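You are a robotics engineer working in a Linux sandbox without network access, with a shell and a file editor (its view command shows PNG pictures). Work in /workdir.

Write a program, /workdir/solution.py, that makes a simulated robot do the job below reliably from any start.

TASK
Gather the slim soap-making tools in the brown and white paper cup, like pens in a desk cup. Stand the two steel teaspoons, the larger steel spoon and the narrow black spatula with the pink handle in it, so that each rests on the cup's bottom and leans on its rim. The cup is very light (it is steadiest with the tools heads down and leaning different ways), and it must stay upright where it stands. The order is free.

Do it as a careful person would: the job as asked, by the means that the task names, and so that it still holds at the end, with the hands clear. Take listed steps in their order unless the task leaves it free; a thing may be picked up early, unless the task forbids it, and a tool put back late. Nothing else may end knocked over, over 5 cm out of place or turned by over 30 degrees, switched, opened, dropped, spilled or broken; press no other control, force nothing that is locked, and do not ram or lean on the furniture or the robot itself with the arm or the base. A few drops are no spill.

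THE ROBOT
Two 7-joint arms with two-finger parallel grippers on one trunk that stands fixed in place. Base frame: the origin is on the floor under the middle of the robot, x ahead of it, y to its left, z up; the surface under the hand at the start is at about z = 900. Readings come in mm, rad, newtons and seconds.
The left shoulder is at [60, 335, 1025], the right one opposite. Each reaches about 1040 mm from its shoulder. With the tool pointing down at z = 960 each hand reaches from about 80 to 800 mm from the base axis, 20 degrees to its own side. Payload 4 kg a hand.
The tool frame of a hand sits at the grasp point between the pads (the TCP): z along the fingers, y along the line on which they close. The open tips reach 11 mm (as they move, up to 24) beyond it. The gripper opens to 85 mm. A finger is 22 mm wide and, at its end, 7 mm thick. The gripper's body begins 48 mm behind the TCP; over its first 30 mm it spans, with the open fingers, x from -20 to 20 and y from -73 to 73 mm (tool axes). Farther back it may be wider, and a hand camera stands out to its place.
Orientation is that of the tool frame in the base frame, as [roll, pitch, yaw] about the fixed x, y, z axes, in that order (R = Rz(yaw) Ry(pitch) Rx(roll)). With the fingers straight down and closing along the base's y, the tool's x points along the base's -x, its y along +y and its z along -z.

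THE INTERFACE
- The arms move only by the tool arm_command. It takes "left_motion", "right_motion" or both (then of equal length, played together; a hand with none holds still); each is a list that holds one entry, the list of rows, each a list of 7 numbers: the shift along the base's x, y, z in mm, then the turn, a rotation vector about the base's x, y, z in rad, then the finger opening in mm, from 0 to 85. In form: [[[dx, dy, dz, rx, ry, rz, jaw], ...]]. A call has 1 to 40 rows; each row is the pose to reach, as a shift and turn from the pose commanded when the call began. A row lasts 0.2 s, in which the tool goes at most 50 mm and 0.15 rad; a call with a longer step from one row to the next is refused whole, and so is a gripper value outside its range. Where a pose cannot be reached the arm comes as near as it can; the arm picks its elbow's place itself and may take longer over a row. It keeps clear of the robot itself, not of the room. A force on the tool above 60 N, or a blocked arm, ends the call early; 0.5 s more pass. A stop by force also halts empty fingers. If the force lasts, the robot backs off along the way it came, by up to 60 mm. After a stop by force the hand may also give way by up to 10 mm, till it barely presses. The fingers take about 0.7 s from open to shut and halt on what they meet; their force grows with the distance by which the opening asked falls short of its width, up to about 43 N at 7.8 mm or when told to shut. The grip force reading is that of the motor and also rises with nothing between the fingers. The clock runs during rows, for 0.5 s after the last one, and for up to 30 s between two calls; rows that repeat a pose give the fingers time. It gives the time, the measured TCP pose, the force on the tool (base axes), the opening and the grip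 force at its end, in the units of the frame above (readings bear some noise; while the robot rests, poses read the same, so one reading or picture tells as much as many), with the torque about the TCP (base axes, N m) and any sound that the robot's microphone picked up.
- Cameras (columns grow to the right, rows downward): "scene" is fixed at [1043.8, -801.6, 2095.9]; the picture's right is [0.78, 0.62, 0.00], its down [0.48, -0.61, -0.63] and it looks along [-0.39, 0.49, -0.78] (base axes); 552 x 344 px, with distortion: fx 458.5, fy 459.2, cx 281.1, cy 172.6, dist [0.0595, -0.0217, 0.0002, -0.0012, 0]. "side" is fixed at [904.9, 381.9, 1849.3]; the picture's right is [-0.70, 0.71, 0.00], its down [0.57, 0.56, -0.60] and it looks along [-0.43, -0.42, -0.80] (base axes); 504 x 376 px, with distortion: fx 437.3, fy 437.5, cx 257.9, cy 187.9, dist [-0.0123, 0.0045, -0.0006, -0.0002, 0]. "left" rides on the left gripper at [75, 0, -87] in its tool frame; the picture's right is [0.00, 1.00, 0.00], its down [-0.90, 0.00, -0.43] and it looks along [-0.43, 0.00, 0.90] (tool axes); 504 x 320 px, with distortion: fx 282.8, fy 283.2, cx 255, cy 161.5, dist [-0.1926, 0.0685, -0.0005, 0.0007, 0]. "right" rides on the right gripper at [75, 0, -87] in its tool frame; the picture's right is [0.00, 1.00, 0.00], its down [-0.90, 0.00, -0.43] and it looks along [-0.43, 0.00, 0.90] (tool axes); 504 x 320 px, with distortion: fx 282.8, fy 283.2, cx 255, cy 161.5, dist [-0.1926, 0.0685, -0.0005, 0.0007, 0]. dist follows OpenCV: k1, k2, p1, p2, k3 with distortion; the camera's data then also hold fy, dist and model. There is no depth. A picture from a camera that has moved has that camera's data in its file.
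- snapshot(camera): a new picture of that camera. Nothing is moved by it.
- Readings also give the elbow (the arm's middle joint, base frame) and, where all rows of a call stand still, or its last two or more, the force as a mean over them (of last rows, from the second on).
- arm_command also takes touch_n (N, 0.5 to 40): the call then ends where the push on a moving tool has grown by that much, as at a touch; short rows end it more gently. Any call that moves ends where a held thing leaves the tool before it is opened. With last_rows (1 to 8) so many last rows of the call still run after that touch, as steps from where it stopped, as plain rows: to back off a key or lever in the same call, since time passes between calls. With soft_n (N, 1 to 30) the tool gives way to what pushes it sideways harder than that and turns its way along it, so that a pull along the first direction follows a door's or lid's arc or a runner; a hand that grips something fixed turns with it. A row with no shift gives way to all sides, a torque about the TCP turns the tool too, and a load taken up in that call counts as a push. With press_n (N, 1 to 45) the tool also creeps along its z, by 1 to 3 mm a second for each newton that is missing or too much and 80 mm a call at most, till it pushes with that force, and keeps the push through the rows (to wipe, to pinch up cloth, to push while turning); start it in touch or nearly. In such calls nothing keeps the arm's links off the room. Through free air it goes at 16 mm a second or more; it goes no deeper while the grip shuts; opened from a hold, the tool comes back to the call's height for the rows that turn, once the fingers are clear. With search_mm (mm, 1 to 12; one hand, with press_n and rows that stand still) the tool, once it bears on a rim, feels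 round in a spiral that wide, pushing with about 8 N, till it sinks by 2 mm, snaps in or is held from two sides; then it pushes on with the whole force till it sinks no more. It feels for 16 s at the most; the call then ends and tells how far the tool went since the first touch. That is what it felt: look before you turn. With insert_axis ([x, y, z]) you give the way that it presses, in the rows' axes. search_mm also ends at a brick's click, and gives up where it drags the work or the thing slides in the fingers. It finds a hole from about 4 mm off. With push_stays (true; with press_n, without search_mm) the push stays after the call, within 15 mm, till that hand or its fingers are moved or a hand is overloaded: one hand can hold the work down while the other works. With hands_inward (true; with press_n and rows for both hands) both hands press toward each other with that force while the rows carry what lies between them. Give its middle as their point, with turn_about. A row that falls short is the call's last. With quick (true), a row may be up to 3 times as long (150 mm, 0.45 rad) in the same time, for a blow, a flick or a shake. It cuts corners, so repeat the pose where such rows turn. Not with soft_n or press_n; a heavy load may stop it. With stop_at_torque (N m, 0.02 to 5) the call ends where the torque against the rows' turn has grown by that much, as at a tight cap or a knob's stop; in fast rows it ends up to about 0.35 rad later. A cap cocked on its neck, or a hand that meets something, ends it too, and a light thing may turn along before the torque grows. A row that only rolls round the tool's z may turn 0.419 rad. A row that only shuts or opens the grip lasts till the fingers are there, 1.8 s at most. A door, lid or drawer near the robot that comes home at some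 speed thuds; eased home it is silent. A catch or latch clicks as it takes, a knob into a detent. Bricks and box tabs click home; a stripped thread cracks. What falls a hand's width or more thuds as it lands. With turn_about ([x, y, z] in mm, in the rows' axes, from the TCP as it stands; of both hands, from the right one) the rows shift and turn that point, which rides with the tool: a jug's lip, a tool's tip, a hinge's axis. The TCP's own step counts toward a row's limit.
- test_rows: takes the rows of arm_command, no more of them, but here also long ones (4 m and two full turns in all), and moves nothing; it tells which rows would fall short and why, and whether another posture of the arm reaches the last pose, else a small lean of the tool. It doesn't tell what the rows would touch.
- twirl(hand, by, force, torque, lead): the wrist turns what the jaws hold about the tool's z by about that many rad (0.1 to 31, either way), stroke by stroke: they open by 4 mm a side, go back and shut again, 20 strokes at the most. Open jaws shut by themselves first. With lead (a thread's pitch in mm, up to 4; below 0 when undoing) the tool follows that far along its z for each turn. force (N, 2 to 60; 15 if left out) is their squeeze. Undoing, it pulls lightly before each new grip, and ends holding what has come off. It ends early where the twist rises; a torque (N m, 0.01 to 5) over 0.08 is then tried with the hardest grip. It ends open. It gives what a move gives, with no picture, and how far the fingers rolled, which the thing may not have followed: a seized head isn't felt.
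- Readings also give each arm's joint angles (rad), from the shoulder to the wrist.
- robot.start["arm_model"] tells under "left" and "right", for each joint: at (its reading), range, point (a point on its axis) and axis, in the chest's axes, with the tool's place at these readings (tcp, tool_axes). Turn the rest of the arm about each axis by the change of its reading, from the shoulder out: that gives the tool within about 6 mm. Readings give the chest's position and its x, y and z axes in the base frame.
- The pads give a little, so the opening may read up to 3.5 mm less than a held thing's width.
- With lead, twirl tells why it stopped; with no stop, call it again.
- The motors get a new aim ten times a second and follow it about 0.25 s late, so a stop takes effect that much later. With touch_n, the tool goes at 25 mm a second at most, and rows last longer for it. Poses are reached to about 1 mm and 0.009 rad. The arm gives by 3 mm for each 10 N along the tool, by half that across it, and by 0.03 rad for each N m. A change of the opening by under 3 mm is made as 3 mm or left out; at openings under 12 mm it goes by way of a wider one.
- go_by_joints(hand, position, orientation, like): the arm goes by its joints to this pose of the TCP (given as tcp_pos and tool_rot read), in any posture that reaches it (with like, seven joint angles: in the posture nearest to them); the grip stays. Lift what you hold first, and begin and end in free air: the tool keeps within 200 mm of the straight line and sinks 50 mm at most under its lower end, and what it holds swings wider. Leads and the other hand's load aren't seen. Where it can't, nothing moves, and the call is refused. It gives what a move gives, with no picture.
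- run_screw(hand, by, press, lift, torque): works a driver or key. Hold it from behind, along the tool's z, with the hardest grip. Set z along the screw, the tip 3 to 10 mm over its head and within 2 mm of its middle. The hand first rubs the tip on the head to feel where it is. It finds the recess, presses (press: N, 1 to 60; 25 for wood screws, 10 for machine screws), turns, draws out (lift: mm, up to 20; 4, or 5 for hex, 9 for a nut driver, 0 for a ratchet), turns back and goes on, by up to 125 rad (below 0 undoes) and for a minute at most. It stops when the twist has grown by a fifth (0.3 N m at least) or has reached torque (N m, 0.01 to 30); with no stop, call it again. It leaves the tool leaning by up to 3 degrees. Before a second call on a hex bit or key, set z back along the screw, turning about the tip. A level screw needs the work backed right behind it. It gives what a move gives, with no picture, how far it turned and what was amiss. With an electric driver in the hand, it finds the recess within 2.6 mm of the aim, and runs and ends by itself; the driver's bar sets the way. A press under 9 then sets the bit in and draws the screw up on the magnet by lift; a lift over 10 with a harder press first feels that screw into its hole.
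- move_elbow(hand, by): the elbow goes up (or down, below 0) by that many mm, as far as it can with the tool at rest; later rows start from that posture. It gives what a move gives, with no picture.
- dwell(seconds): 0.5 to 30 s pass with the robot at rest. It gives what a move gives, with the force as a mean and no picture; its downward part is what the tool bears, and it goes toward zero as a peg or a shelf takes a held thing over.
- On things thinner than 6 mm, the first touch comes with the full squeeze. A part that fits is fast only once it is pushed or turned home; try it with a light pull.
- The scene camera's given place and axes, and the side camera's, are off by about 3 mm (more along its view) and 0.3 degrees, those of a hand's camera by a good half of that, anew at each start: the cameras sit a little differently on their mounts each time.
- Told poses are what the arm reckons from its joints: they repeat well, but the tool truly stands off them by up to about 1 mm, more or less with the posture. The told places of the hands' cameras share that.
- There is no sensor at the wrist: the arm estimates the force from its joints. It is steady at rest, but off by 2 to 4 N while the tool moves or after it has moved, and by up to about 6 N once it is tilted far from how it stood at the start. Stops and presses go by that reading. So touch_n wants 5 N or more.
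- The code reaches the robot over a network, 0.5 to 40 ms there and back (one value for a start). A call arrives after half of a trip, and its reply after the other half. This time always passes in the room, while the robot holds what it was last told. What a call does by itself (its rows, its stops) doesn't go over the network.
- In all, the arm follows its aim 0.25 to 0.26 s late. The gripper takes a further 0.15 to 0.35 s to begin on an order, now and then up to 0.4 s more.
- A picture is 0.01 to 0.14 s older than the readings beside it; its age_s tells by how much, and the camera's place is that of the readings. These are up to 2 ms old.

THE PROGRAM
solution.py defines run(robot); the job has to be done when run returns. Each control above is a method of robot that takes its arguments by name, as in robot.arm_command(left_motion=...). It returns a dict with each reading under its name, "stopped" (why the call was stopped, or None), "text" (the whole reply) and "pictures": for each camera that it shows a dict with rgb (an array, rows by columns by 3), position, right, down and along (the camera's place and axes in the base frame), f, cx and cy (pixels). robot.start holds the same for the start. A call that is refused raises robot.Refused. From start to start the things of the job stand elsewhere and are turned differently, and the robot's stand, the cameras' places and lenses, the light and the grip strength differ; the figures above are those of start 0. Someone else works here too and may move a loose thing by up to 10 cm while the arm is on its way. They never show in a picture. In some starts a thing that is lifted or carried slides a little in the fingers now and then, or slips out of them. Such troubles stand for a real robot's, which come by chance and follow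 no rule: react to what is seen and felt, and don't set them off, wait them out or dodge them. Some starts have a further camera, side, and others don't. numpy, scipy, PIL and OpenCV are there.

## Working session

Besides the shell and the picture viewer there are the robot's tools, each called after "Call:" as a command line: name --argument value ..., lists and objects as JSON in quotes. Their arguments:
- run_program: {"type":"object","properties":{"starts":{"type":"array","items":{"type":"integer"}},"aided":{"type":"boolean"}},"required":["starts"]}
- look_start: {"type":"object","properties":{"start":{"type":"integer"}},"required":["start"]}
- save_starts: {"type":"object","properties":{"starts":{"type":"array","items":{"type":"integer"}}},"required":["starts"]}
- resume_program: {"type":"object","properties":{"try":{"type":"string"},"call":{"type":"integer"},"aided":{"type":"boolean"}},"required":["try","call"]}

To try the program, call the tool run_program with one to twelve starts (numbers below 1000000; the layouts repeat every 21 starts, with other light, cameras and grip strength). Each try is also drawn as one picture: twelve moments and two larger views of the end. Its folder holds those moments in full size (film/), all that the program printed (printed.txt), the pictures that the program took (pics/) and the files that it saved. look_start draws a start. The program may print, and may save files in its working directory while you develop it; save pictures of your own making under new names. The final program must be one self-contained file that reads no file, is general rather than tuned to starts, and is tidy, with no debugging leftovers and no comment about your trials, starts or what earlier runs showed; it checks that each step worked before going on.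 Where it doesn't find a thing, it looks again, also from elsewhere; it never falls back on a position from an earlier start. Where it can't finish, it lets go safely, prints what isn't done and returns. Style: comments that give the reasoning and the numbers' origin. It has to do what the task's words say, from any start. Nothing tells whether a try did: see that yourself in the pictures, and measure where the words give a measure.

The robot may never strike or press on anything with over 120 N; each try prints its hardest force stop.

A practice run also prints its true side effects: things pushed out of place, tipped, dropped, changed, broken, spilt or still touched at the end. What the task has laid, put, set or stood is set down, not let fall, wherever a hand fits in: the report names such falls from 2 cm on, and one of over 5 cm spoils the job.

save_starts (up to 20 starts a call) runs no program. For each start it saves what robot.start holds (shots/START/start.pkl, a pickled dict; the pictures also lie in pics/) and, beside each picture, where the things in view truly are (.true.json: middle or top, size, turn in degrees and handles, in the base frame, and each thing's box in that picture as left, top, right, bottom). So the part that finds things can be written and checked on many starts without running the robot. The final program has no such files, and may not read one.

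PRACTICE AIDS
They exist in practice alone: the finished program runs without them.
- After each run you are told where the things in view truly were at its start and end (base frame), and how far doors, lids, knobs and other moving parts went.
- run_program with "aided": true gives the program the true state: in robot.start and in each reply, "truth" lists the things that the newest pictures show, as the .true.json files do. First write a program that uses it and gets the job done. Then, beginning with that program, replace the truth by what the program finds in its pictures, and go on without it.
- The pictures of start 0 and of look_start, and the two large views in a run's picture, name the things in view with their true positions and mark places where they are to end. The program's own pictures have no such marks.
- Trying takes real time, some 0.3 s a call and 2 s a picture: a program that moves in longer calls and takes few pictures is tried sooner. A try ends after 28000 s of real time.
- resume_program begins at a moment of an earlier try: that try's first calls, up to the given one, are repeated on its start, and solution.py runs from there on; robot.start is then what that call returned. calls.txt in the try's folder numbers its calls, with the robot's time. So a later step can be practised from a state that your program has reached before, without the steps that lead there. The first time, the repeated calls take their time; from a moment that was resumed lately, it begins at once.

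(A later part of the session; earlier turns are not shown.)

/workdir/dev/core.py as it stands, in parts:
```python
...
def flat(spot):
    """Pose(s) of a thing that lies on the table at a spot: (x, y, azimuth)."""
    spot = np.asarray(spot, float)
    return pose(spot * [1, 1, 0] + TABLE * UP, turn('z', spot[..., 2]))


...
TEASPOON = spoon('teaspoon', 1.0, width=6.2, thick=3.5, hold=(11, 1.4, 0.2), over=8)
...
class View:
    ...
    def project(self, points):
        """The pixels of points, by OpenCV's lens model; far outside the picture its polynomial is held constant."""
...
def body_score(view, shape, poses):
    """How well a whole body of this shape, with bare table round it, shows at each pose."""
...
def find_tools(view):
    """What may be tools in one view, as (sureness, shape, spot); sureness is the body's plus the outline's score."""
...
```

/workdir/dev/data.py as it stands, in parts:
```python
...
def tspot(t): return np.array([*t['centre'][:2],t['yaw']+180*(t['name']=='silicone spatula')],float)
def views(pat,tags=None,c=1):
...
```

```bash
cd /workdir; cp dev/final_028.py solution.py; for s in 36 57 48 49; do echo "== $s"; grep -E "refused|swung" runs/031_start$s/log.txt | cut -c1-220; done; echo; cut -c1-200 runs/031_start57/log.txt | grep -v STOP | head -60
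```

```text
== 36
 189.0   swung right 3 off 0.22 [0.13 0.14 0.89 2.08 1.49 -0.34 -0.98] [-0.06 0.27 0.72 2.04 1.27 -0.41 -0.79]
 201.0   refused right 3 [0.02 0.35 0.88 2.00 1.33 -0.53 -0.88] [-0.10 0.39 0.65 1.65 0.17 0.14 0.10] [ 570.  -24. 1070.] [ 600.  105. 1148.] sag 0 load sag 0 low 940 teaspoon
 204.0   swung right 2 off 0.05 [-0.07 0.39 0.71 1.79 0.70 -0.18 -0.34] [-0.04 0.37 0.76 1.82 0.75 -0.20 -0.39]
 206.3   swung right 2 off 0.03 [-0.12 0.41 0.62 1.61 0.17 0.15 0.10] [-0.10 0.39 0.65 1.65 0.17 0.14 0.10]
 277.7   swung right 3 off 0.16 [-0.59 -0.05 0.23 2.03 -0.58 1.63 2.43] [-0.44 -0.08 0.38 2.05 -0.57 1.63 2.42]
 379.1   swung right 3 off 0.15 [0.29 0.08 -0.15 1.28 0.01 1.78 2.18] [0.44 0.07 -0.00 1.29 0.00 1.78 2.18]
 423.9   swung left 3 off 0.23 [0.03 0.08 -0.30 1.52 -0.34 0.01 0.56] [0.26 0.07 -0.07 1.53 -0.40 0.01 0.62]
== 57
 175.0   swung right 3 off 0.25 [-0.30 0.04 0.26 1.66 -0.02 1.02 0.01] [-0.55 0.01 0.00 1.67 -0.00 1.02 0.00]
 303.0   swung right 3 off 0.18 [-1.16 0.10 0.17 2.06 -1.22 1.05 2.39] [-1.19 0.18 -0.00 2.09 -1.33 0.90 2.47]
 408.4   refused left 3 [0.04 0.55 -0.43 1.40 -1.24 0.58 1.17] [0.41 0.56 -0.36 1.47 -0.82 -0.58 0.84] [ 674.  -78. 1188.] [ 757.  -59. 1224.] sag 33 load sag 45 low 994 larger spoon
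 411.5   swung left 2 off 0.05 [0.19 0.57 -0.44 1.43 -1.00 -0.02 1.00] [0.23 0.56 -0.40 1.43 -1.03 -0.00 1.00]
 413.9   swung left 2 off 0.02 [0.41 0.57 -0.35 1.47 -0.80 -0.56 0.82] [0.41 0.56 -0.36 1.47 -0.82 -0.58 0.84]
 507.2   refused left 3 [0.39 0.38 -0.17 1.63 -1.70 0.78 1.43] [0.50 0.58 -0.35 1.31 -1.09 -0.59 1.18] [ 504. -184. 1232.] [ 760.  -86. 1261.] sag 56 load sag 76 low 981 spatula
 507.2   refused left 2 [0.39 0.38 -0.17 1.63 -1.70 0.78 1.43] [0.44 0.48 -0.26 1.47 -1.40 0.09 1.31] [ 504. -184. 1232.] [ 654. -154. 1177.] sag 1 load sag 0 low 981 spatula
 508.8   swung left 1 off 0.02 [0.41 0.43 -0.20 1.55 -1.55 0.45 1.38] [0.42 0.43 -0.22 1.55 -1.55 0.43 1.37]
 510.6   swung left 1 off 0.03 [0.41 0.48 -0.29 1.47 -1.38 0.09 1.30] [0.44 0.48 -0.26 1.47 -1.40 0.09 1.31]
 510.6   refused left 2 [0.41 0.48 -0.29 1.47 -1.38 0.09 1.30] [0.50 0.58 -0.35 1.31 -1.09 -0.59 1.18] [ 653. -154. 1177.] [ 760.  -86. 1261.] sag 0 load sag 0 low 979 spatula
 512.2   swung left 1 off 0.05 [0.47 0.53 -0.28 1.39 -1.20 -0.23 1.19] [0.46 0.53 -0.32 1.39 -1.24 -0.25 1.24]
 514.0   swung left 1 off 0.02 [0.50 0.58 -0.32 1.31 -1.09 -0.57 1.16] [0.50 0.58 -0.35 1.31 -1.09 -0.59 1.18]
== 48
 253.3   swung left 3 off 0.18 [-1.01 0.35 -0.59 1.69 -0.86 1.31 1.41] [-0.83 0.36 -0.53 1.77 -0.94 1.15 1.44]
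 356.0   refused left 3 [1.06 -0.07 0.70 1.64 -0.38 0.84 0.40] [1.68 0.23 1.80 1.46 -0.77 1.15 0.79] [ 501.   73. 1225.] [ 531.  137. 1267.] sag 14 load sag 14 low 1003 spatula
 357.9   swung left 2 off 0.13 [1.35 -0.01 1.15 1.59 -0.44 0.95 0.52] [1.37 0.08 1.25 1.55 -0.57 1.00 0.60]
 357.9   refused left 2 [1.35 -0.01 1.15 1.59 -0.44 0.95 0.52] [1.68 0.23 1.80 1.46 -0.77 1.15 0.79] [ 527.  118. 1214.] [ 531.  137. 1267.] sag 0 load sag 0 low 1004 spatula
 358.9   swung left 1 off 0.26 [1.47 -0.06 1.25 1.56 -0.35 0.97 0.48] [1.51 0.11 1.47 1.52 -0.60 1.05 0.66]
 358.9   refused left 1 [1.47 -0.06 1.25 1.56 -0.35 0.97 0.48] [1.68 0.23 1.80 1.46 -0.77 1.15 0.79] [ 530.  139. 1225.] [ 531.  137. 1267.] sag 1 load sag 1 low 1013 spatula
 359.8   swung left 0 off 0.31 [1.45 -0.08 1.22 1.54 -0.28 0.99 0.44] [1.58 0.09 1.53 1.51 -0.56 1.06 0.64]
 359.8   refused left 0 [1.45 -0.08 1.22 1.54 -0.28 0.99 0.44] [1.68 0.23 1.80 1.46 -0.77 1.15 0.79] [ 528.  150. 1231.] [ 531.  137. 1267.] sag 4 load sag 4 low 1016 spatula
== 49
 390.9   refused left 3 [0.41 0.02 -0.15 1.21 -0.30 0.54 -0.15] [0.92 0.24 0.74 1.69 1.41 -0.47 -1.44] [ 546.  -28. 1501.] [ 660.   39. 1263.] sag 0 load sag 0 low 1057 spatula
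 394.0   swung left 2 off 0.07 [0.60 0.11 0.24 1.46 0.49 0.03 -0.72] [0.66 0.13 0.30 1.45 0.55 0.03 -0.79]
 394.0   refused left 2 [0.60 0.11 0.24 1.46 0.49 0.03 -0.72] [0.92 0.24 0.74 1.69 1.41 -0.47 -1.44] [ 686.   83. 1433.] [ 660.   39. 1263.] sag 0 load sag 0 low 1057 spatula
 396.3   swung left 1 off 0.04 [0.78 0.16 0.53 1.59 0.99 -0.23 -1.11] [0.76 0.18 0.49 1.58 0.95 -0.22 -1.08]
 398.3   swung left 1 off 0.03 [0.91 0.21 0.74 1.72 1.41 -0.47 -1.42] [0.92 0.24 0.74 1.69 1.41 -0.47 -1.44]

  45.4 found spatula 2.02 [ 567.1 -345.9   79. ] #13
  45.4 found larger spoon 1.72 [ 433.2 -398.5  120.3] #13
  45.4 found teaspoon 1.51 [409.4 123.  201.7] #13
  45.4 found teaspoon 1.44 [662.4  96.3 114.8] #13
  45.4 survey cup [ 871.  -117.2] edge 320.0 [('tea', [409.0, 123.0, 202.0]), ('tea', [662.0, 96.0, 115.0]), ('lar', [433.0, -398.0, 120.0]), ('spa', [567.0, -346.0, 79.0])] #13
  45.4 fill teaspoon 0.19 0.74 left tilt -1 cam -1 False #13
  67.5   watch [408.1 123.8 200.8] q 0.67 err [ 0.9 -0.1 -0.2] #14
  68.4   watch [407.6 123.7 200.7] q 0.66 err [ 1.4 -0.2 -0.3] #15
  69.9 rest up true 0 err [ 1.3 -0.2] #16
  73.0   watch [407.3 123.8 200.4] q 0.61 err [ 1.6 -0.4 -0.6] #17
  74.0   watch [408.2 123.8 200.8] q 0.6 err [ 0.8 -0.1 -0.2] #18
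  74.9   watch [408.3 123.9 200.6] q 0.62 err [ 0.7 -0.2 -0.4] #19
  77.7 touch -0.69 True #19
  80.2 shut left open 6.0 E [-1.5  0.2  0.2] tilt 0.68 #20
  81.9 meet 1.61 [ 520.    0. 1006.] az 180 pitch 70 phi -55 #20
  88.9 setback the teaspoon slipped out of the fingers #20
 175.0   swung right 3 off 0.25 [-0.30 0.04 0.26 1.66 -0.02 1.02 0.01] [-0.55 0.01 0.00 1.67 -0.00 1.02 0.00]
 259.7 fill teaspoon 3.87 0.72 left tilt -1 cam -1 False #52
 271.6   watch [663.3  96.4 115.3] q 0.62 err [ 0.3 -0.5  0.3] #53
 272.5   watch [663.6  96.2 115. ] q 0.63 err [-0.1 -0.6  0. ] #54
 273.9 rest up true 2 err [0.1 0.3] #55
 277.0   watch [663.4  96.4 115.6] q 0.65 err [ 0.2 -0.6  0.6] #56
 277.8   watch [663.3  95.9 115.4] q 0.64 err [-0.2 -0.3  0.4] #57
 278.7   watch [663.3  95.9 115.4] q 0.64 err [-0.2 -0.3  0.4] #58
 281.7 touch -0.79 True #58
 283.9 shut left open 6.0 E [-1.6 -0.2  0.2] tilt 1.75 #59
 286.2 meet 1.76 [ 460.    0. 1006.] az 80 pitch 70 phi -55 #59
 303.0   swung right 3 off 0.18 [-1.16 0.10 0.17 2.06 -1.22 1.05 2.39] [-1.19 0.18 -0.00 2.09 -1.33 0.90 2.47]
 303.0 held left open 6.0 E [-1.   0.2  0. ] tilt 0.18 E [-0.8 -0.5  0.2] tilt 0.04 #60
 310.2 taken right open 3.2 E [-1.3 -0.2 -0.4] tilt 0.03 #61
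 326.6 watch_from 2.12 off -9 elev 39 far 269 #61
 335.0 cup [ 867.6 -117.6] 0.94 err [-1.4  0.4] #62
 336.6 cup [ 867.5 -117.5] 0.93 err [-1.5  0.5] #63
 336.6 over right open 3.2 E [-1.4 -4.2  0.7] tilt -0.31 E [-0.3  0.   0.2] tilt 0.21 #63
 344.4 down -0.42 right open 3.2 E [-0.4 -0.5  0. ] tilt 0.03 @ cup [869.0, -118.0] tilt 0 | mica r18 az-68 z72 foot2 t90 #64
 346.3 leant right open 3.2 E [-0.5  0.2 -0. ] tilt -0.05 @ cup [869.0, -118.0] tilt 0 | mica r23 az-65 z73 foot3 t86 #65
 351.5 cup [ 867.6 -117.5] 0.94 err [-1.4  0.5] #66
 351.5 after 0.3 @ cup [869.0, -118.0] tilt 0 | mica r29 az-52 z69 foot-2 t82 #66
 351.5 fill larger spoon 0.11 0.69 right tilt -1 cam -1 False #66
 365.5   watch [ 433.3 -397.5  119.9] q 0.63 err [ 0.8  0.4 -0.1] #67
 366.4   watch [ 433.1 -397.3  119.8] q 0.63 err [ 1.1  0.5 -0.2] #68
 367.7 rest up true 0 err [0.9 1.1] #69
 371.0   watch [ 433.9 -399.4  118.9] q 0.62 err [-1.2  0.7 -1.1] #70
 371.9   watch [ 434.  -399.5  118.9] q 0.6 err [-1.3  0.8 -1.1] #71
 374.4 touch -0.89 True #71
 376.7 shut right open 6.8 E [-1.4 -0.7 -0.3] tilt 5.87 #72
 378.5 meet 1.82 [ 520.    0. 1029.] az 180 pitch 70 phi 85 #72
 390.5 held right open 6.8 E [-1.1 -0.2 -0. ] tilt 0.07 E [-1.  -0.8  0. ] tilt 0.09 #73
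 398.0 taken left open 3.2 E [-0.5 -1.  -0.6] tilt 0.29 #74
 408.4 REFUSED go_by_joints it found no way there; nothing moved
 408.4   refused left 3 [0.04 0.55 -0.43 1.40 -1.24 0.58 1.17] [0.41 0.56 -0.36 1.47 -0.82 -0.58 0.84] [ 674.  -78. 1188.] [ 757.  -59. 1224.] sag 33 load sag 45 low 994 larger spoon
 411.5   swung left 2 off 0.05 [0.19 0.57 -0.44 1.43 -1.00 -0.02 1.00] [0.23 0.56 -0.40 1.43 -1.03 -0.00 1.00]
 413.9   swung left 2 off 0.02 [0.41 0.57 -0.35 1.47 -0.80 -0.56 0.82] [0.41 0.56 -0.36 1.47 -0.82 -0.58 0.84]
 413.9 watch_from 2.42 off -5 elev 39 far 330 #74
 426.3 cup [ 868.4 -119. ] 0.96 err [-0.6 -1. ] #75
 428.7 cup [ 868.2 -118.9] 0.97 err [-0.8 -0.9] #76
 428.7 over left open 2.9 E [-0.7 -3.1 -0.9] tilt 0.16 E [-0.6  0.4 -0.1] tilt -0.25 #76
 436.6 down -0.08 left open 2.9 E [ 0.4 -1.9  1. ] tilt -1.0 @ cup [869.0, -118.0] tilt 0 | mica r29 az-52 z69 foot-2 t82 | spoo r12 az90 z96 foot0 t89 #77
 438.7 leant left open 2.9 E [ 0.6 -2.5  1.5] tilt -1.4 @ cup [869.0, -118.0] tilt 0 | mica r29 az-49 z69 foot-3 t82 | spoo r32 az68 z93 foot-1 t76 #78
 443.5 cup [ 868.1 -118.8] 0.96 err [-0.9 -0.8] #79
```

```bash
cd /workdir/dev; cat b_vision.py
```

```text
# Seeing. Brightness and colours are logarithms of ratios to the picture's median, which is the bare grey table, so
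# neither the light nor a camera's colour cast matters. Scores run up to about 1 for a perfect match.

def climb(score, x, spread, rounds=12, n=120):
    """Maximise score(rows of parameters) by sampling round the best eighth so far: (parameters, their score)."""
    rng = np.random.default_rng(0)
    x, root = np.array(x, float), np.diag(np.array(spread, float))
    for _ in range(rounds):
        tries = x + rng.normal(size=(n, len(x))) @ root.T
        best = tries[np.argsort(-score(tries))[:n // 8]] - x
        root = np.linalg.cholesky(0.8 * best.T @ best / len(best) + 0.2 * root @ root.T)
        x = x + best.mean(0)
    return x, float(score(x[None])[0])


def seen_mean(values, least=0.5):
    """Mean of the values in view (not NaN); it fades where under that share is in view."""
    return np.nansum(values, -1) / np.maximum(np.isfinite(values).sum(-1), least * values.shape[-1])


class View:
    """One picture with its camera. What the fingers hide, given as (hand's pose, opening), reads as NaN."""

    def __init__(self, picture, hand=None, mount=CAMERA_PLACE, fingers=()):
        self.lens = picture
        self.pos = np.array(picture['position']) if hand is None else hand[:3, 3] + hand[:3, :3] @ mount
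        self.axes = np.array([picture['right'], picture['down'], picture['along']])
        # The blur and the offset keep grain in the dark parts from passing for colour.
        rgb = cv2.GaussianBlur(picture['rgb'].astype(np.float32), (0, 0), 0.6) + 8
        hidden = self.covered(rgb.shape[:2], fingers)
        rgb /= np.median(rgb[~hidden], axis=0)
        rgb[hidden] = np.nan
        r, g, b = np.log(rgb).transpose(2, 0, 1)
        self.bright = np.log(rgb.mean(2))
        self.darkest = cv2.erode(np.nan_to_num(self.bright), np.ones((3, 3)))
        self.darkest[hidden] = np.nan
        self.green = np.exp(g)  # both the black and the pink of the spatula are dark in it
        self.brown = np.clip(np.minimum(r - b, 2 * (g - b)), 0, 0.8) * np.clip((r - g) / 0.15, 0, 1)
        self.pink = np.clip(np.minimum(r - g, 2 * (b - g) + 0.2), 0, 0.5)
        self.colour = np.maximum(np.abs(r - g), np.abs(r - b))

    def covered(self, size, fingers):
        mask = np.zeros(size, np.uint8)
        for hand, opening in fingers:
            for part in finger_boxes(opening):
                for side in (1, -1):
                    points = apply(hand, box(*part) * [1, side, 1])
                    points = points[unit(points - self.pos) @ self.axes[2] > 0.3]
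                    if len(points):
                        cv2.fillConvexPoly(mask, cv2.convexHull(self.project(points).round().astype(np.int32)), 1)
        return cv2.dilate(mask, np.ones((3, 3))) > 0

    def project(self, points):
        """The pixels of points, by OpenCV's lens model; far outside the picture its polynomial is held constant."""
        d = (points - self.pos) @ self.axes.T
        z = np.maximum(d[..., 2], 1e-3)
        x, y = d[..., 0] / z, d[..., 1] / z
        k1, k2, p1, p2, k3 = self.lens['dist']
        r2 = np.minimum(x * x + y * y, 1.8)
        k = 1 + r2 * (k1 + r2 * (k2 + r2 * k3))
        u = self.lens['f'] * (x * k + 2 * p1 * x * y + p2 * (r2 + 2 * x * x)) + self.lens['cx']
        v = self.lens['fy'] * (y * k + 2 * p2 * x * y + p1 * (r2 + 2 * y * y)) + self.lens['cy']
        return np.stack([u, v], -1).clip(-999, 9999).astype(np.float32)

    @staticmethod
    def pixels(image, uv):
        rows = uv.reshape(len(uv), -1, 2)
        return cv2.remap(image, rows, None, cv2.INTER_LINEAR, borderValue=np.nan).reshape(uv.shape[:-1])

    def at(self, image, points):
        """The image where these points show."""
        return self.pixels(image, self.project(points))

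    def profile(self, image, points, outward, offsets):
        """The image so many pixels outward of each point."""
        uv = self.project(points)
        way = self.project(points + outward) - uv
        way /= np.linalg.norm(way, axis=-1, keepdims=True).clip(1e-6)
        return [self.pixels(image, uv + np.float32(k) * way) for k in offsets]


def fit_mount(picture, hand, opening):
    """Where the camera truly sits on the hand (its given place is about 2 mm off), by the edges of the open fingers."""
    g = opening / 2 - 0.3
    # One finger's edges against the table, each as (from, to, outward, number of points).
    lines = [((10, g + 1.5, 9.2), (10, g + 6, 9.2), (0, 0, 1), 8), ((8, g, 9.2), (-7, g, 9.2), (0, -1, 0), 8),
             ((-10, g, 5), (-10, g, -24), (0, -1, 0), 10), ((10, g + 7, 8), (10, g + 7, 2), (0, 1, 0), 4),
             ((-10, g + 1, -26.5), (-10, g + 3, -26.5), (0, 0, -1), 4)]
    points = np.vstack([np.linspace(a, b, n) * [1, s, 1] for a, b, _, n in lines for s in (1, -1)])
    outward = np.vstack([np.tile(o, (n, 1)) * [1, s, 1] for _, _, o, n in lines for s in (1, -1)]) @ hand[:3, :3].T
    view, error = View(picture, hand), np.zeros(3)

    def score(shifts):
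        inner, outer = view.profile(view.bright, apply(hand, points - shifts[:, None]), outward, (-width, width))
        return seen_mean(np.tanh((outer - inner) / 0.7))

    for width, spread in ((4, 2.5), (1, 0.7)):
        error, _ = climb(score, error, [spread] * 3)
    return CAMERA_PLACE + error


def body_score(view, shape, poses):
    """How well a whole body of this shape, with bare table round it, shows at each pose."""
    def at(image, x, share=0, beyond=0):
        return view.at(image, apply(poses, shape.across(x, share, beyond)))

    def contrast(x, shares, gap, may_glint):
        inside = np.tanh(np.array([at(view.darkest, x, s) for s in shares]) / -0.5).mean(0)
        sides = [at(view.bright, x, s, s * gap) for s in (1, -1)]
        if may_glint:
            inside = np.maximum(inside, np.tanh((at(view.bright, x) - np.maximum(*sides).clip(0)) / 0.4))
        return seen_mean(inside + (np.minimum(*sides) + 0.15).clip(-1, 0), 0.8).clip(1e-3)

    # Steel mostly mirrors the darker room, but a flat handle may mirror a lamp along its whole length.
    handle = contrast(np.linspace(shape.end + 4, shape.neck - 12, 14), (-0.5, 0.5), 7, True)
    head = contrast(np.linspace(shape.neck + 7, shape.tip - 5, 7), (-0.8, -0.4, 0.4, 0.8), 9, False)
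    # What goes on beyond either end is a longer thing; and only the spatula is pink.
    ends = at(view.bright, [shape.end - 7, shape.tip + 8, shape.end - 14, shape.tip + 15])
    longer = np.nan_to_num((ends + 0.3).clip(-1, 0), nan=-0.3).mean(-1)
    pink = seen_mean(at(view.pink, np.linspace(shape.end + 8, shape.neck - 5, 12)))
    return np.sqrt(handle * head) + longer + (0.6 * pink - 0.2 if shape is SPATULA else -2 * pink)


def edges(view, shape, poses, width):
    """For each point of the outline, how well it lies on an edge, taken over so many pixels to each side."""
    points, outward = apply(poses, shape.outline), shape.outward @ np.swapaxes(poses[:, :3, :3], 1, 2)
    if shape is SPATULA:
        inner, outer = view.profile(view.green, points, outward, (-width, width))
        return np.tanh(4 * (outer - inner))
    # Steel may be lighter or darker than the table and has mirrored edges within: its own edge is calm outside.
    deep, inner, outer, far = view.profile(view.bright, points, outward, (-width - 1.5, -width, width, width + 2))
    step = np.tanh((outer - inner) / 0.3)
    contrast = np.maximum(np.abs(step), 0.7 * np.tanh(np.abs(outer - deep) / 0.3))
    return 0.9 * contrast + 0.1 * step - 0.2 * width * np.tanh(np.abs(far - outer) / 0.3)


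def edge_score(view, shape, poses, width):
    """The outline's weighted score. Hidden points get a low, even one, so they neither draw a fit nor repel it."""
    return np.nan_to_num(edges(view, shape, poses, width), nan=0.2) @ shape.weight / shape.weight.sum()


def fit_tool(view, shape, rest, guess, spread=5.0):
    """A lying tool's spot near a guess, also where only part of it shows, and the score of that part."""
    def score(spots):
        # With both ends out of view nothing but the guess fixes it lengthwise.
        return edge_score(view, shape, flat(spots) @ rest, width) - 0.001 * ((spots - guess) @ heading(guess[2])) ** 2

    tries = guess + np.random.default_rng(0).normal(size=(int(60 * spread ** 2), 3)) * [spread, spread, 0.7 * spread]
    width, fits = 2, []
    for spot in tries[np.argsort(-score(tries))[:int(spread)]]:
        for width, steps, n in ((1.5, [2, 2, 1], 96), (1, [0.7, 0.7, 0.4], 64)):
            spot, fit = climb(score, spot, steps, 6, n)
        fits.append((fit, spot))
    spot = max(fits, key=lambda fit: fit[0])[1]
    return spot, float(seen_mean(edges(view, shape, flat([spot]) @ rest, 1.5), 0.3)[0])


def fit_rest(views, shape, guess):
    """Whether a tool lies face up or down, by the parallax between views: its (rest, spot)."""
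    def score(spots):
        return sum(edge_score(view, shape, flat(spots) @ rest, width) for view in views)

    fits = []
    for rest in shape.rests:
        spot = fit_tool(views[-1], shape, rest, guess)[0]
        for width in (2.5, 1.5):
            spot, fit = climb(score, spot, [width, width, width / 2], 6, 96)
        # A bowl's rim is sharper than its rounded back, which gives face up a head start of about 0.03.
        fits.append((fit - 0.015 * rest[2, 2], rest, spot))
    return max(fits, key=lambda fit: fit[0])[1:]


def fit_held(view, shape, hand, grasp, play):
    """The grasp as a view shows it, within the tool's play about the middle of the pads (14 mm beyond the TCP)."""
    pivot = pose(apply(grasp, np.array([[0, 0, 14]]))[0])

    def grasps(x):
        x = x * np.array(play)
        slide = pose(x[:, :3], Rot.from_rotvec(x[:, 3:], degrees=True).as_matrix())
        return pivot @ slide @ np.linalg.inv(pivot) @ grasp

    def score(x):
        poses = hand @ np.linalg.inv(grasps(x)) @ np.diag([1, shape.slim, 1, 1])
        return edge_score(view, shape, poses, width) - 0.04 * np.log1p(x ** 2 / 4).sum(1)

    # A tool may slide lengthwise by several times its play, which leaves its long edges where they were.
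    fits = []
    for x in np.outer([0, 3, -3], np.eye(6)[0]):
        for width, share in ((3, 1.2), (1.8, 0.5), (1, 0.25)):
            x, fit = climb(score, x, [share] * 6, 10, 160)
        fits.append((fit, x))
    return grasps(max(fits, key=lambda fit: fit[0])[1][None])[0]


def find_tools(view):
    """What may be tools in one view, as (sureness, shape, spot); sureness is the body's plus the outline's score."""
    # A head is a dark blob, some 30 mm across; its handle may point any way.
    grid = table_grid(3)
    dark = np.nan_to_num(-view.at(view.darkest, grid + 8 * UP)).clip(0, 0.8)
    blob = ndimage.gaussian_filter(dark, 3) - ndimage.gaussian_filter(dark, 11)
    peaks = (blob == ndimage.maximum_filter(blob, 9)) & (blob > 0.12)
    azimuth = np.arange(0, 360, 3.0)

    def score(spots):
        return body_score(view, shape, flat(spots))

    found = []
    for head in grid[peaks][np.argsort(-blob[peaks])[:40]]:
        for shape in (TEASPOON, SPOON, SPATULA):
            spots = np.vstack([(head - heading(azimuth) * (shape.head + slide)) * [1, 1, 0] + azimuth[:, None] * UP
                               for slide in ((-18, -6, 6, 18) if shape is SPATULA else (-5, 5))])
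            scores = score(spots)
            if scores.max() > 0.25:
                spot, _ = climb(score, spots[scores.argmax()], [4, 4, 3], 5)
                spot, quality = fit_tool(view, shape, shape.rests[0], spot, 1.5)
                found.append((float(score([spot])[0]) + quality, shape, spot))
    return found


def cup_score(view, places):
    """How well the brown and white bands of an upright cup show at each (x, y)."""
    foot = np.c_[places[:, :2], np.full(len(places), TABLE)]
    facing = bearing(view.pos - foot)[:, None] + np.linspace(-50, 50, 7)
    low, middle, high, top = [view.at(view.brown, foot[:, None] + cup_wall(facing, z)) for z in (32, 55.5, 79, 101)]
    return seen_mean(np.minimum(low, high).clip(0, 0.5) - np.maximum(middle, top), 0.8) / 0.5


def find_cup(view):
    """The likeliest place of the cup in one view, as (sureness, (x, y))."""
    grid = table_grid(5)
    brown = view.at(view.brown, grid + cup_wall(bearing(view.pos - grid), np.mean(CUP_BANDS[1]))) > 0.2
    if not brown.any():
        return 0.0, grid[0, 0, :2]
    places = grid[brown][:30000, :2]  # cv2.remap takes 32767 rows at most
    place, sureness = climb(lambda p: cup_score(view, p), places[cup_score(view, places).argmax()], [3, 3], 5, 64)
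    return sureness, place


def surest_cup(views):
    return max((find_cup(view) for view in views), key=lambda find: find[0], default=(0.0, None))


def fit_cup(view, place):
    """The cup's (x, y) near a guess, from the edges of its bands and the bright line of its rim, and its score."""
    around = heading(np.arange(0, 360, 9.0))

    def score(places):
        foot = np.c_[places, np.full(len(places), TABLE)][:, None]
        facing = bearing(view.pos - foot) + np.linspace(-55, 55, 15)
        steps = []
        for band in CUP_BANDS:
            for height, way in zip(band, (-1, 1)):
                inner, outer = view.profile(view.brown, foot + cup_wall(facing, height), way * UP, (-width, width))
                steps.append(inner - outer)
        lip = foot + (CUP_RIM - 0.2) * around + (CUP_HEIGHT - 0.7) * UP
        inner, rim, outer = view.profile(view.bright, lip, around, (-2, 0, 2))
        return seen_mean(np.hstack(steps), 0.8) + 0.3 * seen_mean(np.tanh((2 * rim - inner - outer) / 0.2))

    place, _ = climb(lambda p: cup_score(view, p), place, [6, 6], 6, 64)
    for width in (2, 1):
        place, _ = climb(score, place, [width, width], 6, 64)
    return place, float(cup_score(view, place[None])[0])


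def new_handle(before, after, cup, tool):
    """How much two like views differ (0 to 0.3) where the tool should now cross the rim, give or take 40 degrees."""
    shape, axis = tool.shape, np.r_[cup, 0]
    handle = apply(tool.stands, shape.across(np.linspace(shape.tip - 135, shape.tip - 100, 10), 0))
    points = apply(pose(axis, turn('z', np.arange(-40, 41, 2.0))), handle - axis)
    change = np.abs(after.at(after.bright, points) - before.at(before.bright, points))
    return float(seen_mean(change.clip(0, 0.3)).max())


def shade(view):
    """How much darker each pixel is than a smooth, robust fit of the bare table's brightness."""
    y, x = np.meshgrid(*[np.linspace(-1, 1, n) for n in view.bright.shape], indexing='ij')
    terms = np.stack([x ** i * y ** j for i in range(3) for j in range(3 - i)], -1)
    grey = view.colour[::6, ::6] < 0.12
    a, b = terms[::6, ::6][grey], view.bright[::6, ::6][grey]
    fit = np.r_[np.percentile(b, 60), np.zeros(5)]
    for scale in (0.3, 0.2, 0.15, 0.1, 0.1, 0.08, 0.08):
        weight = np.exp(-((b - a @ fit) / scale) ** 2 / 2)
        fit = np.linalg.lstsq(a * weight[:, None], b * weight, rcond=None)[0]
    return (terms @ fit - view.bright).astype(np.float32)
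```

```bash
cd /workdir/dev; sed -n 30,60p data.py; cat mont.py; cat > t49.py <<'EOF'
from data import *
ims=[]
for run,i,s,sh,v in views('031_start57'):
    if 21<=i<=52 and sh['cam'] in('left','right'):
        T={t['name']:t for t in sh['truth']}
        uv=v.project(np.array([602,98,905.]))
        if not(0<uv[0]<v.bright.shape[1] and 0<uv[1]<v.bright.shape[0]): continue
        f=[(round(a,2),sp.round()) for a,shape,sp in find_tools(v) if shape is TEASPOON and np.linalg.norm(sp[:2]-[602,98])<25]
        t=T.get('teaspoon'); 
        print(i,uv.round(),f,t and (t['centre'],t['yaw'],t['tilt']), t and round(float(body_score(v,TEASPOON,flat([tspot(t)]))[0]),2))
        u,w=uv.astype(int); im=np.pad(sh['pic']['rgb'],((80,80),(80,80),(0,0)))[w:w+160,u:u+160]
        ims.append(cv2.resize(im,None,fx=2,fy=2,interpolation=cv2.INTER_CUBIC))
ims=ims[:12]; ims+=[ims[0]*0]*(-len(ims)%4)
cv2.imwrite('m.png',np.vstack([np.hstack(ims[k:k+4]) for k in range(0,len(ims),4)])[...,::-1])
EOF
python3 t49.py
```

```text
def draw(v,items,k=2,rgb=None):
    im=cv2.resize(v.lens['rgb'],None,fx=k,fy=k,interpolation=cv2.INTER_CUBIC)
    m=cv2.resize(np.isnan(v.bright).astype(np.uint8),None,fx=k,fy=k,interpolation=cv2.INTER_NEAREST)>0
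    im[m]=im[m]//2+[0,0,60]
    for P,col in items:
        for u in (v.project(P).reshape(-1,2)+.5)*k: cv2.circle(im,(int(u[0]),int(u[1])),1,col,-1)
    return im
import sys,pickle,numpy as np,cv2
def mont(ims,out,cols=2,scale=1.6,labels=None):
    ims=[cv2.resize(i,None,fx=scale,fy=scale,interpolation=cv2.INTER_CUBIC) for i in ims]
    H=max(i.shape[0] for i in ims);W=max(i.shape[1] for i in ims)
    rows=(len(ims)+cols-1)//cols; M=np.zeros((rows*H,cols*W,3),np.uint8)
    for k,i in enumerate(ims):
        if i.ndim==2: i=np.dstack([i]*3)
        i=np.ascontiguousarray(i)
        cv2.putText(i,str(labels[k] if labels else k),(4,18),0,.6,(255,0,0),2)
        M[k//cols*H:k//cols*H+i.shape[0],k%cols*W:k%cols*W+i.shape[1]]=i
    cv2.imwrite(out,M[:,:,::-1])
if __name__=='__main__':
    S=pickle.load(open(f'/workdir/runs/{sys.argv[1]}/shots.pkl','rb'))
    idx=eval(sys.argv[2]) if len(sys.argv)>2 else range(len(S))
    mont([S[i]['pic']['rgb'] for i in idx],'/workdir/dev/m.png',int(sys.argv[3]) if len(sys.argv)>3 else 2,float(sys.argv[4]) if len(sys.argv)>4 else 1.6,[f"{i} {S[i]['tag']}" for i in idx])
21 [214. 103.] [(1.23, array([599., 117., 202.]))] ([599.0, 116.0, 912.0], -158.0, 18) 0.64
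22 [284. 144.] [(1.23, array([597., 119., 205.]))] ([599.0, 116.0, 912.0], -158.0, 18) 0.64
23 [217.  22.] [(0.99, array([591., 114.,  26.])), (1.17, array([596., 119., 204.]))] ([599.0, 116.0, 912.0], -158.0, 18) 0.63
24 [105. 102.] [(1.07, array([599., 111., 202.]))] ([599.0, 116.0, 912.0], -158.0, 18) 0.45
26 [322. 287.] [] ([599.0, 116.0, 912.0], -158.0, 18) -0.14
27 [450. 176.] [(1.01, array([599., 117., 200.]))] ([599.0, 116.0, 912.0], -158.0, 18) 0.39
28 [464.  60.] [(1.09, array([596., 114.,  29.])), (1.04, array([598., 115., 201.]))] ([599.0, 116.0, 912.0], -158.0, 18) 0.52
29 [ 62. 247.] [] ([599.0, 116.0, 912.0], -158.0, 18) -0.15
30 [453. 307.] [] ([599.0, 116.0, 912.0], -158.0, 18) -0.3
37 [206.  97.] [(1.17, array([599., 112., 197.]))] ([599.0, 116.0, 912.0], -158.0, 18) 0.63
38 [191.   0.] [] ([599.0, 116.0, 912.0], -158.0, 18) 0.05
39 [308.  30.] [(0.75, array([592., 113.,  37.])), (1.09, array([595., 115., 199.]))] ([599.0, 116.0, 912.0], -158.0, 18) 0.5
40 [109. 158.] [(1.09, array([601., 112., 201.]))] ([599.0, 116.0, 912.0], -158.0, 18) 0.46
41 [353. 194.] [] ([599.0, 116.0, 912.0], -158.0, 18) -0.13
```

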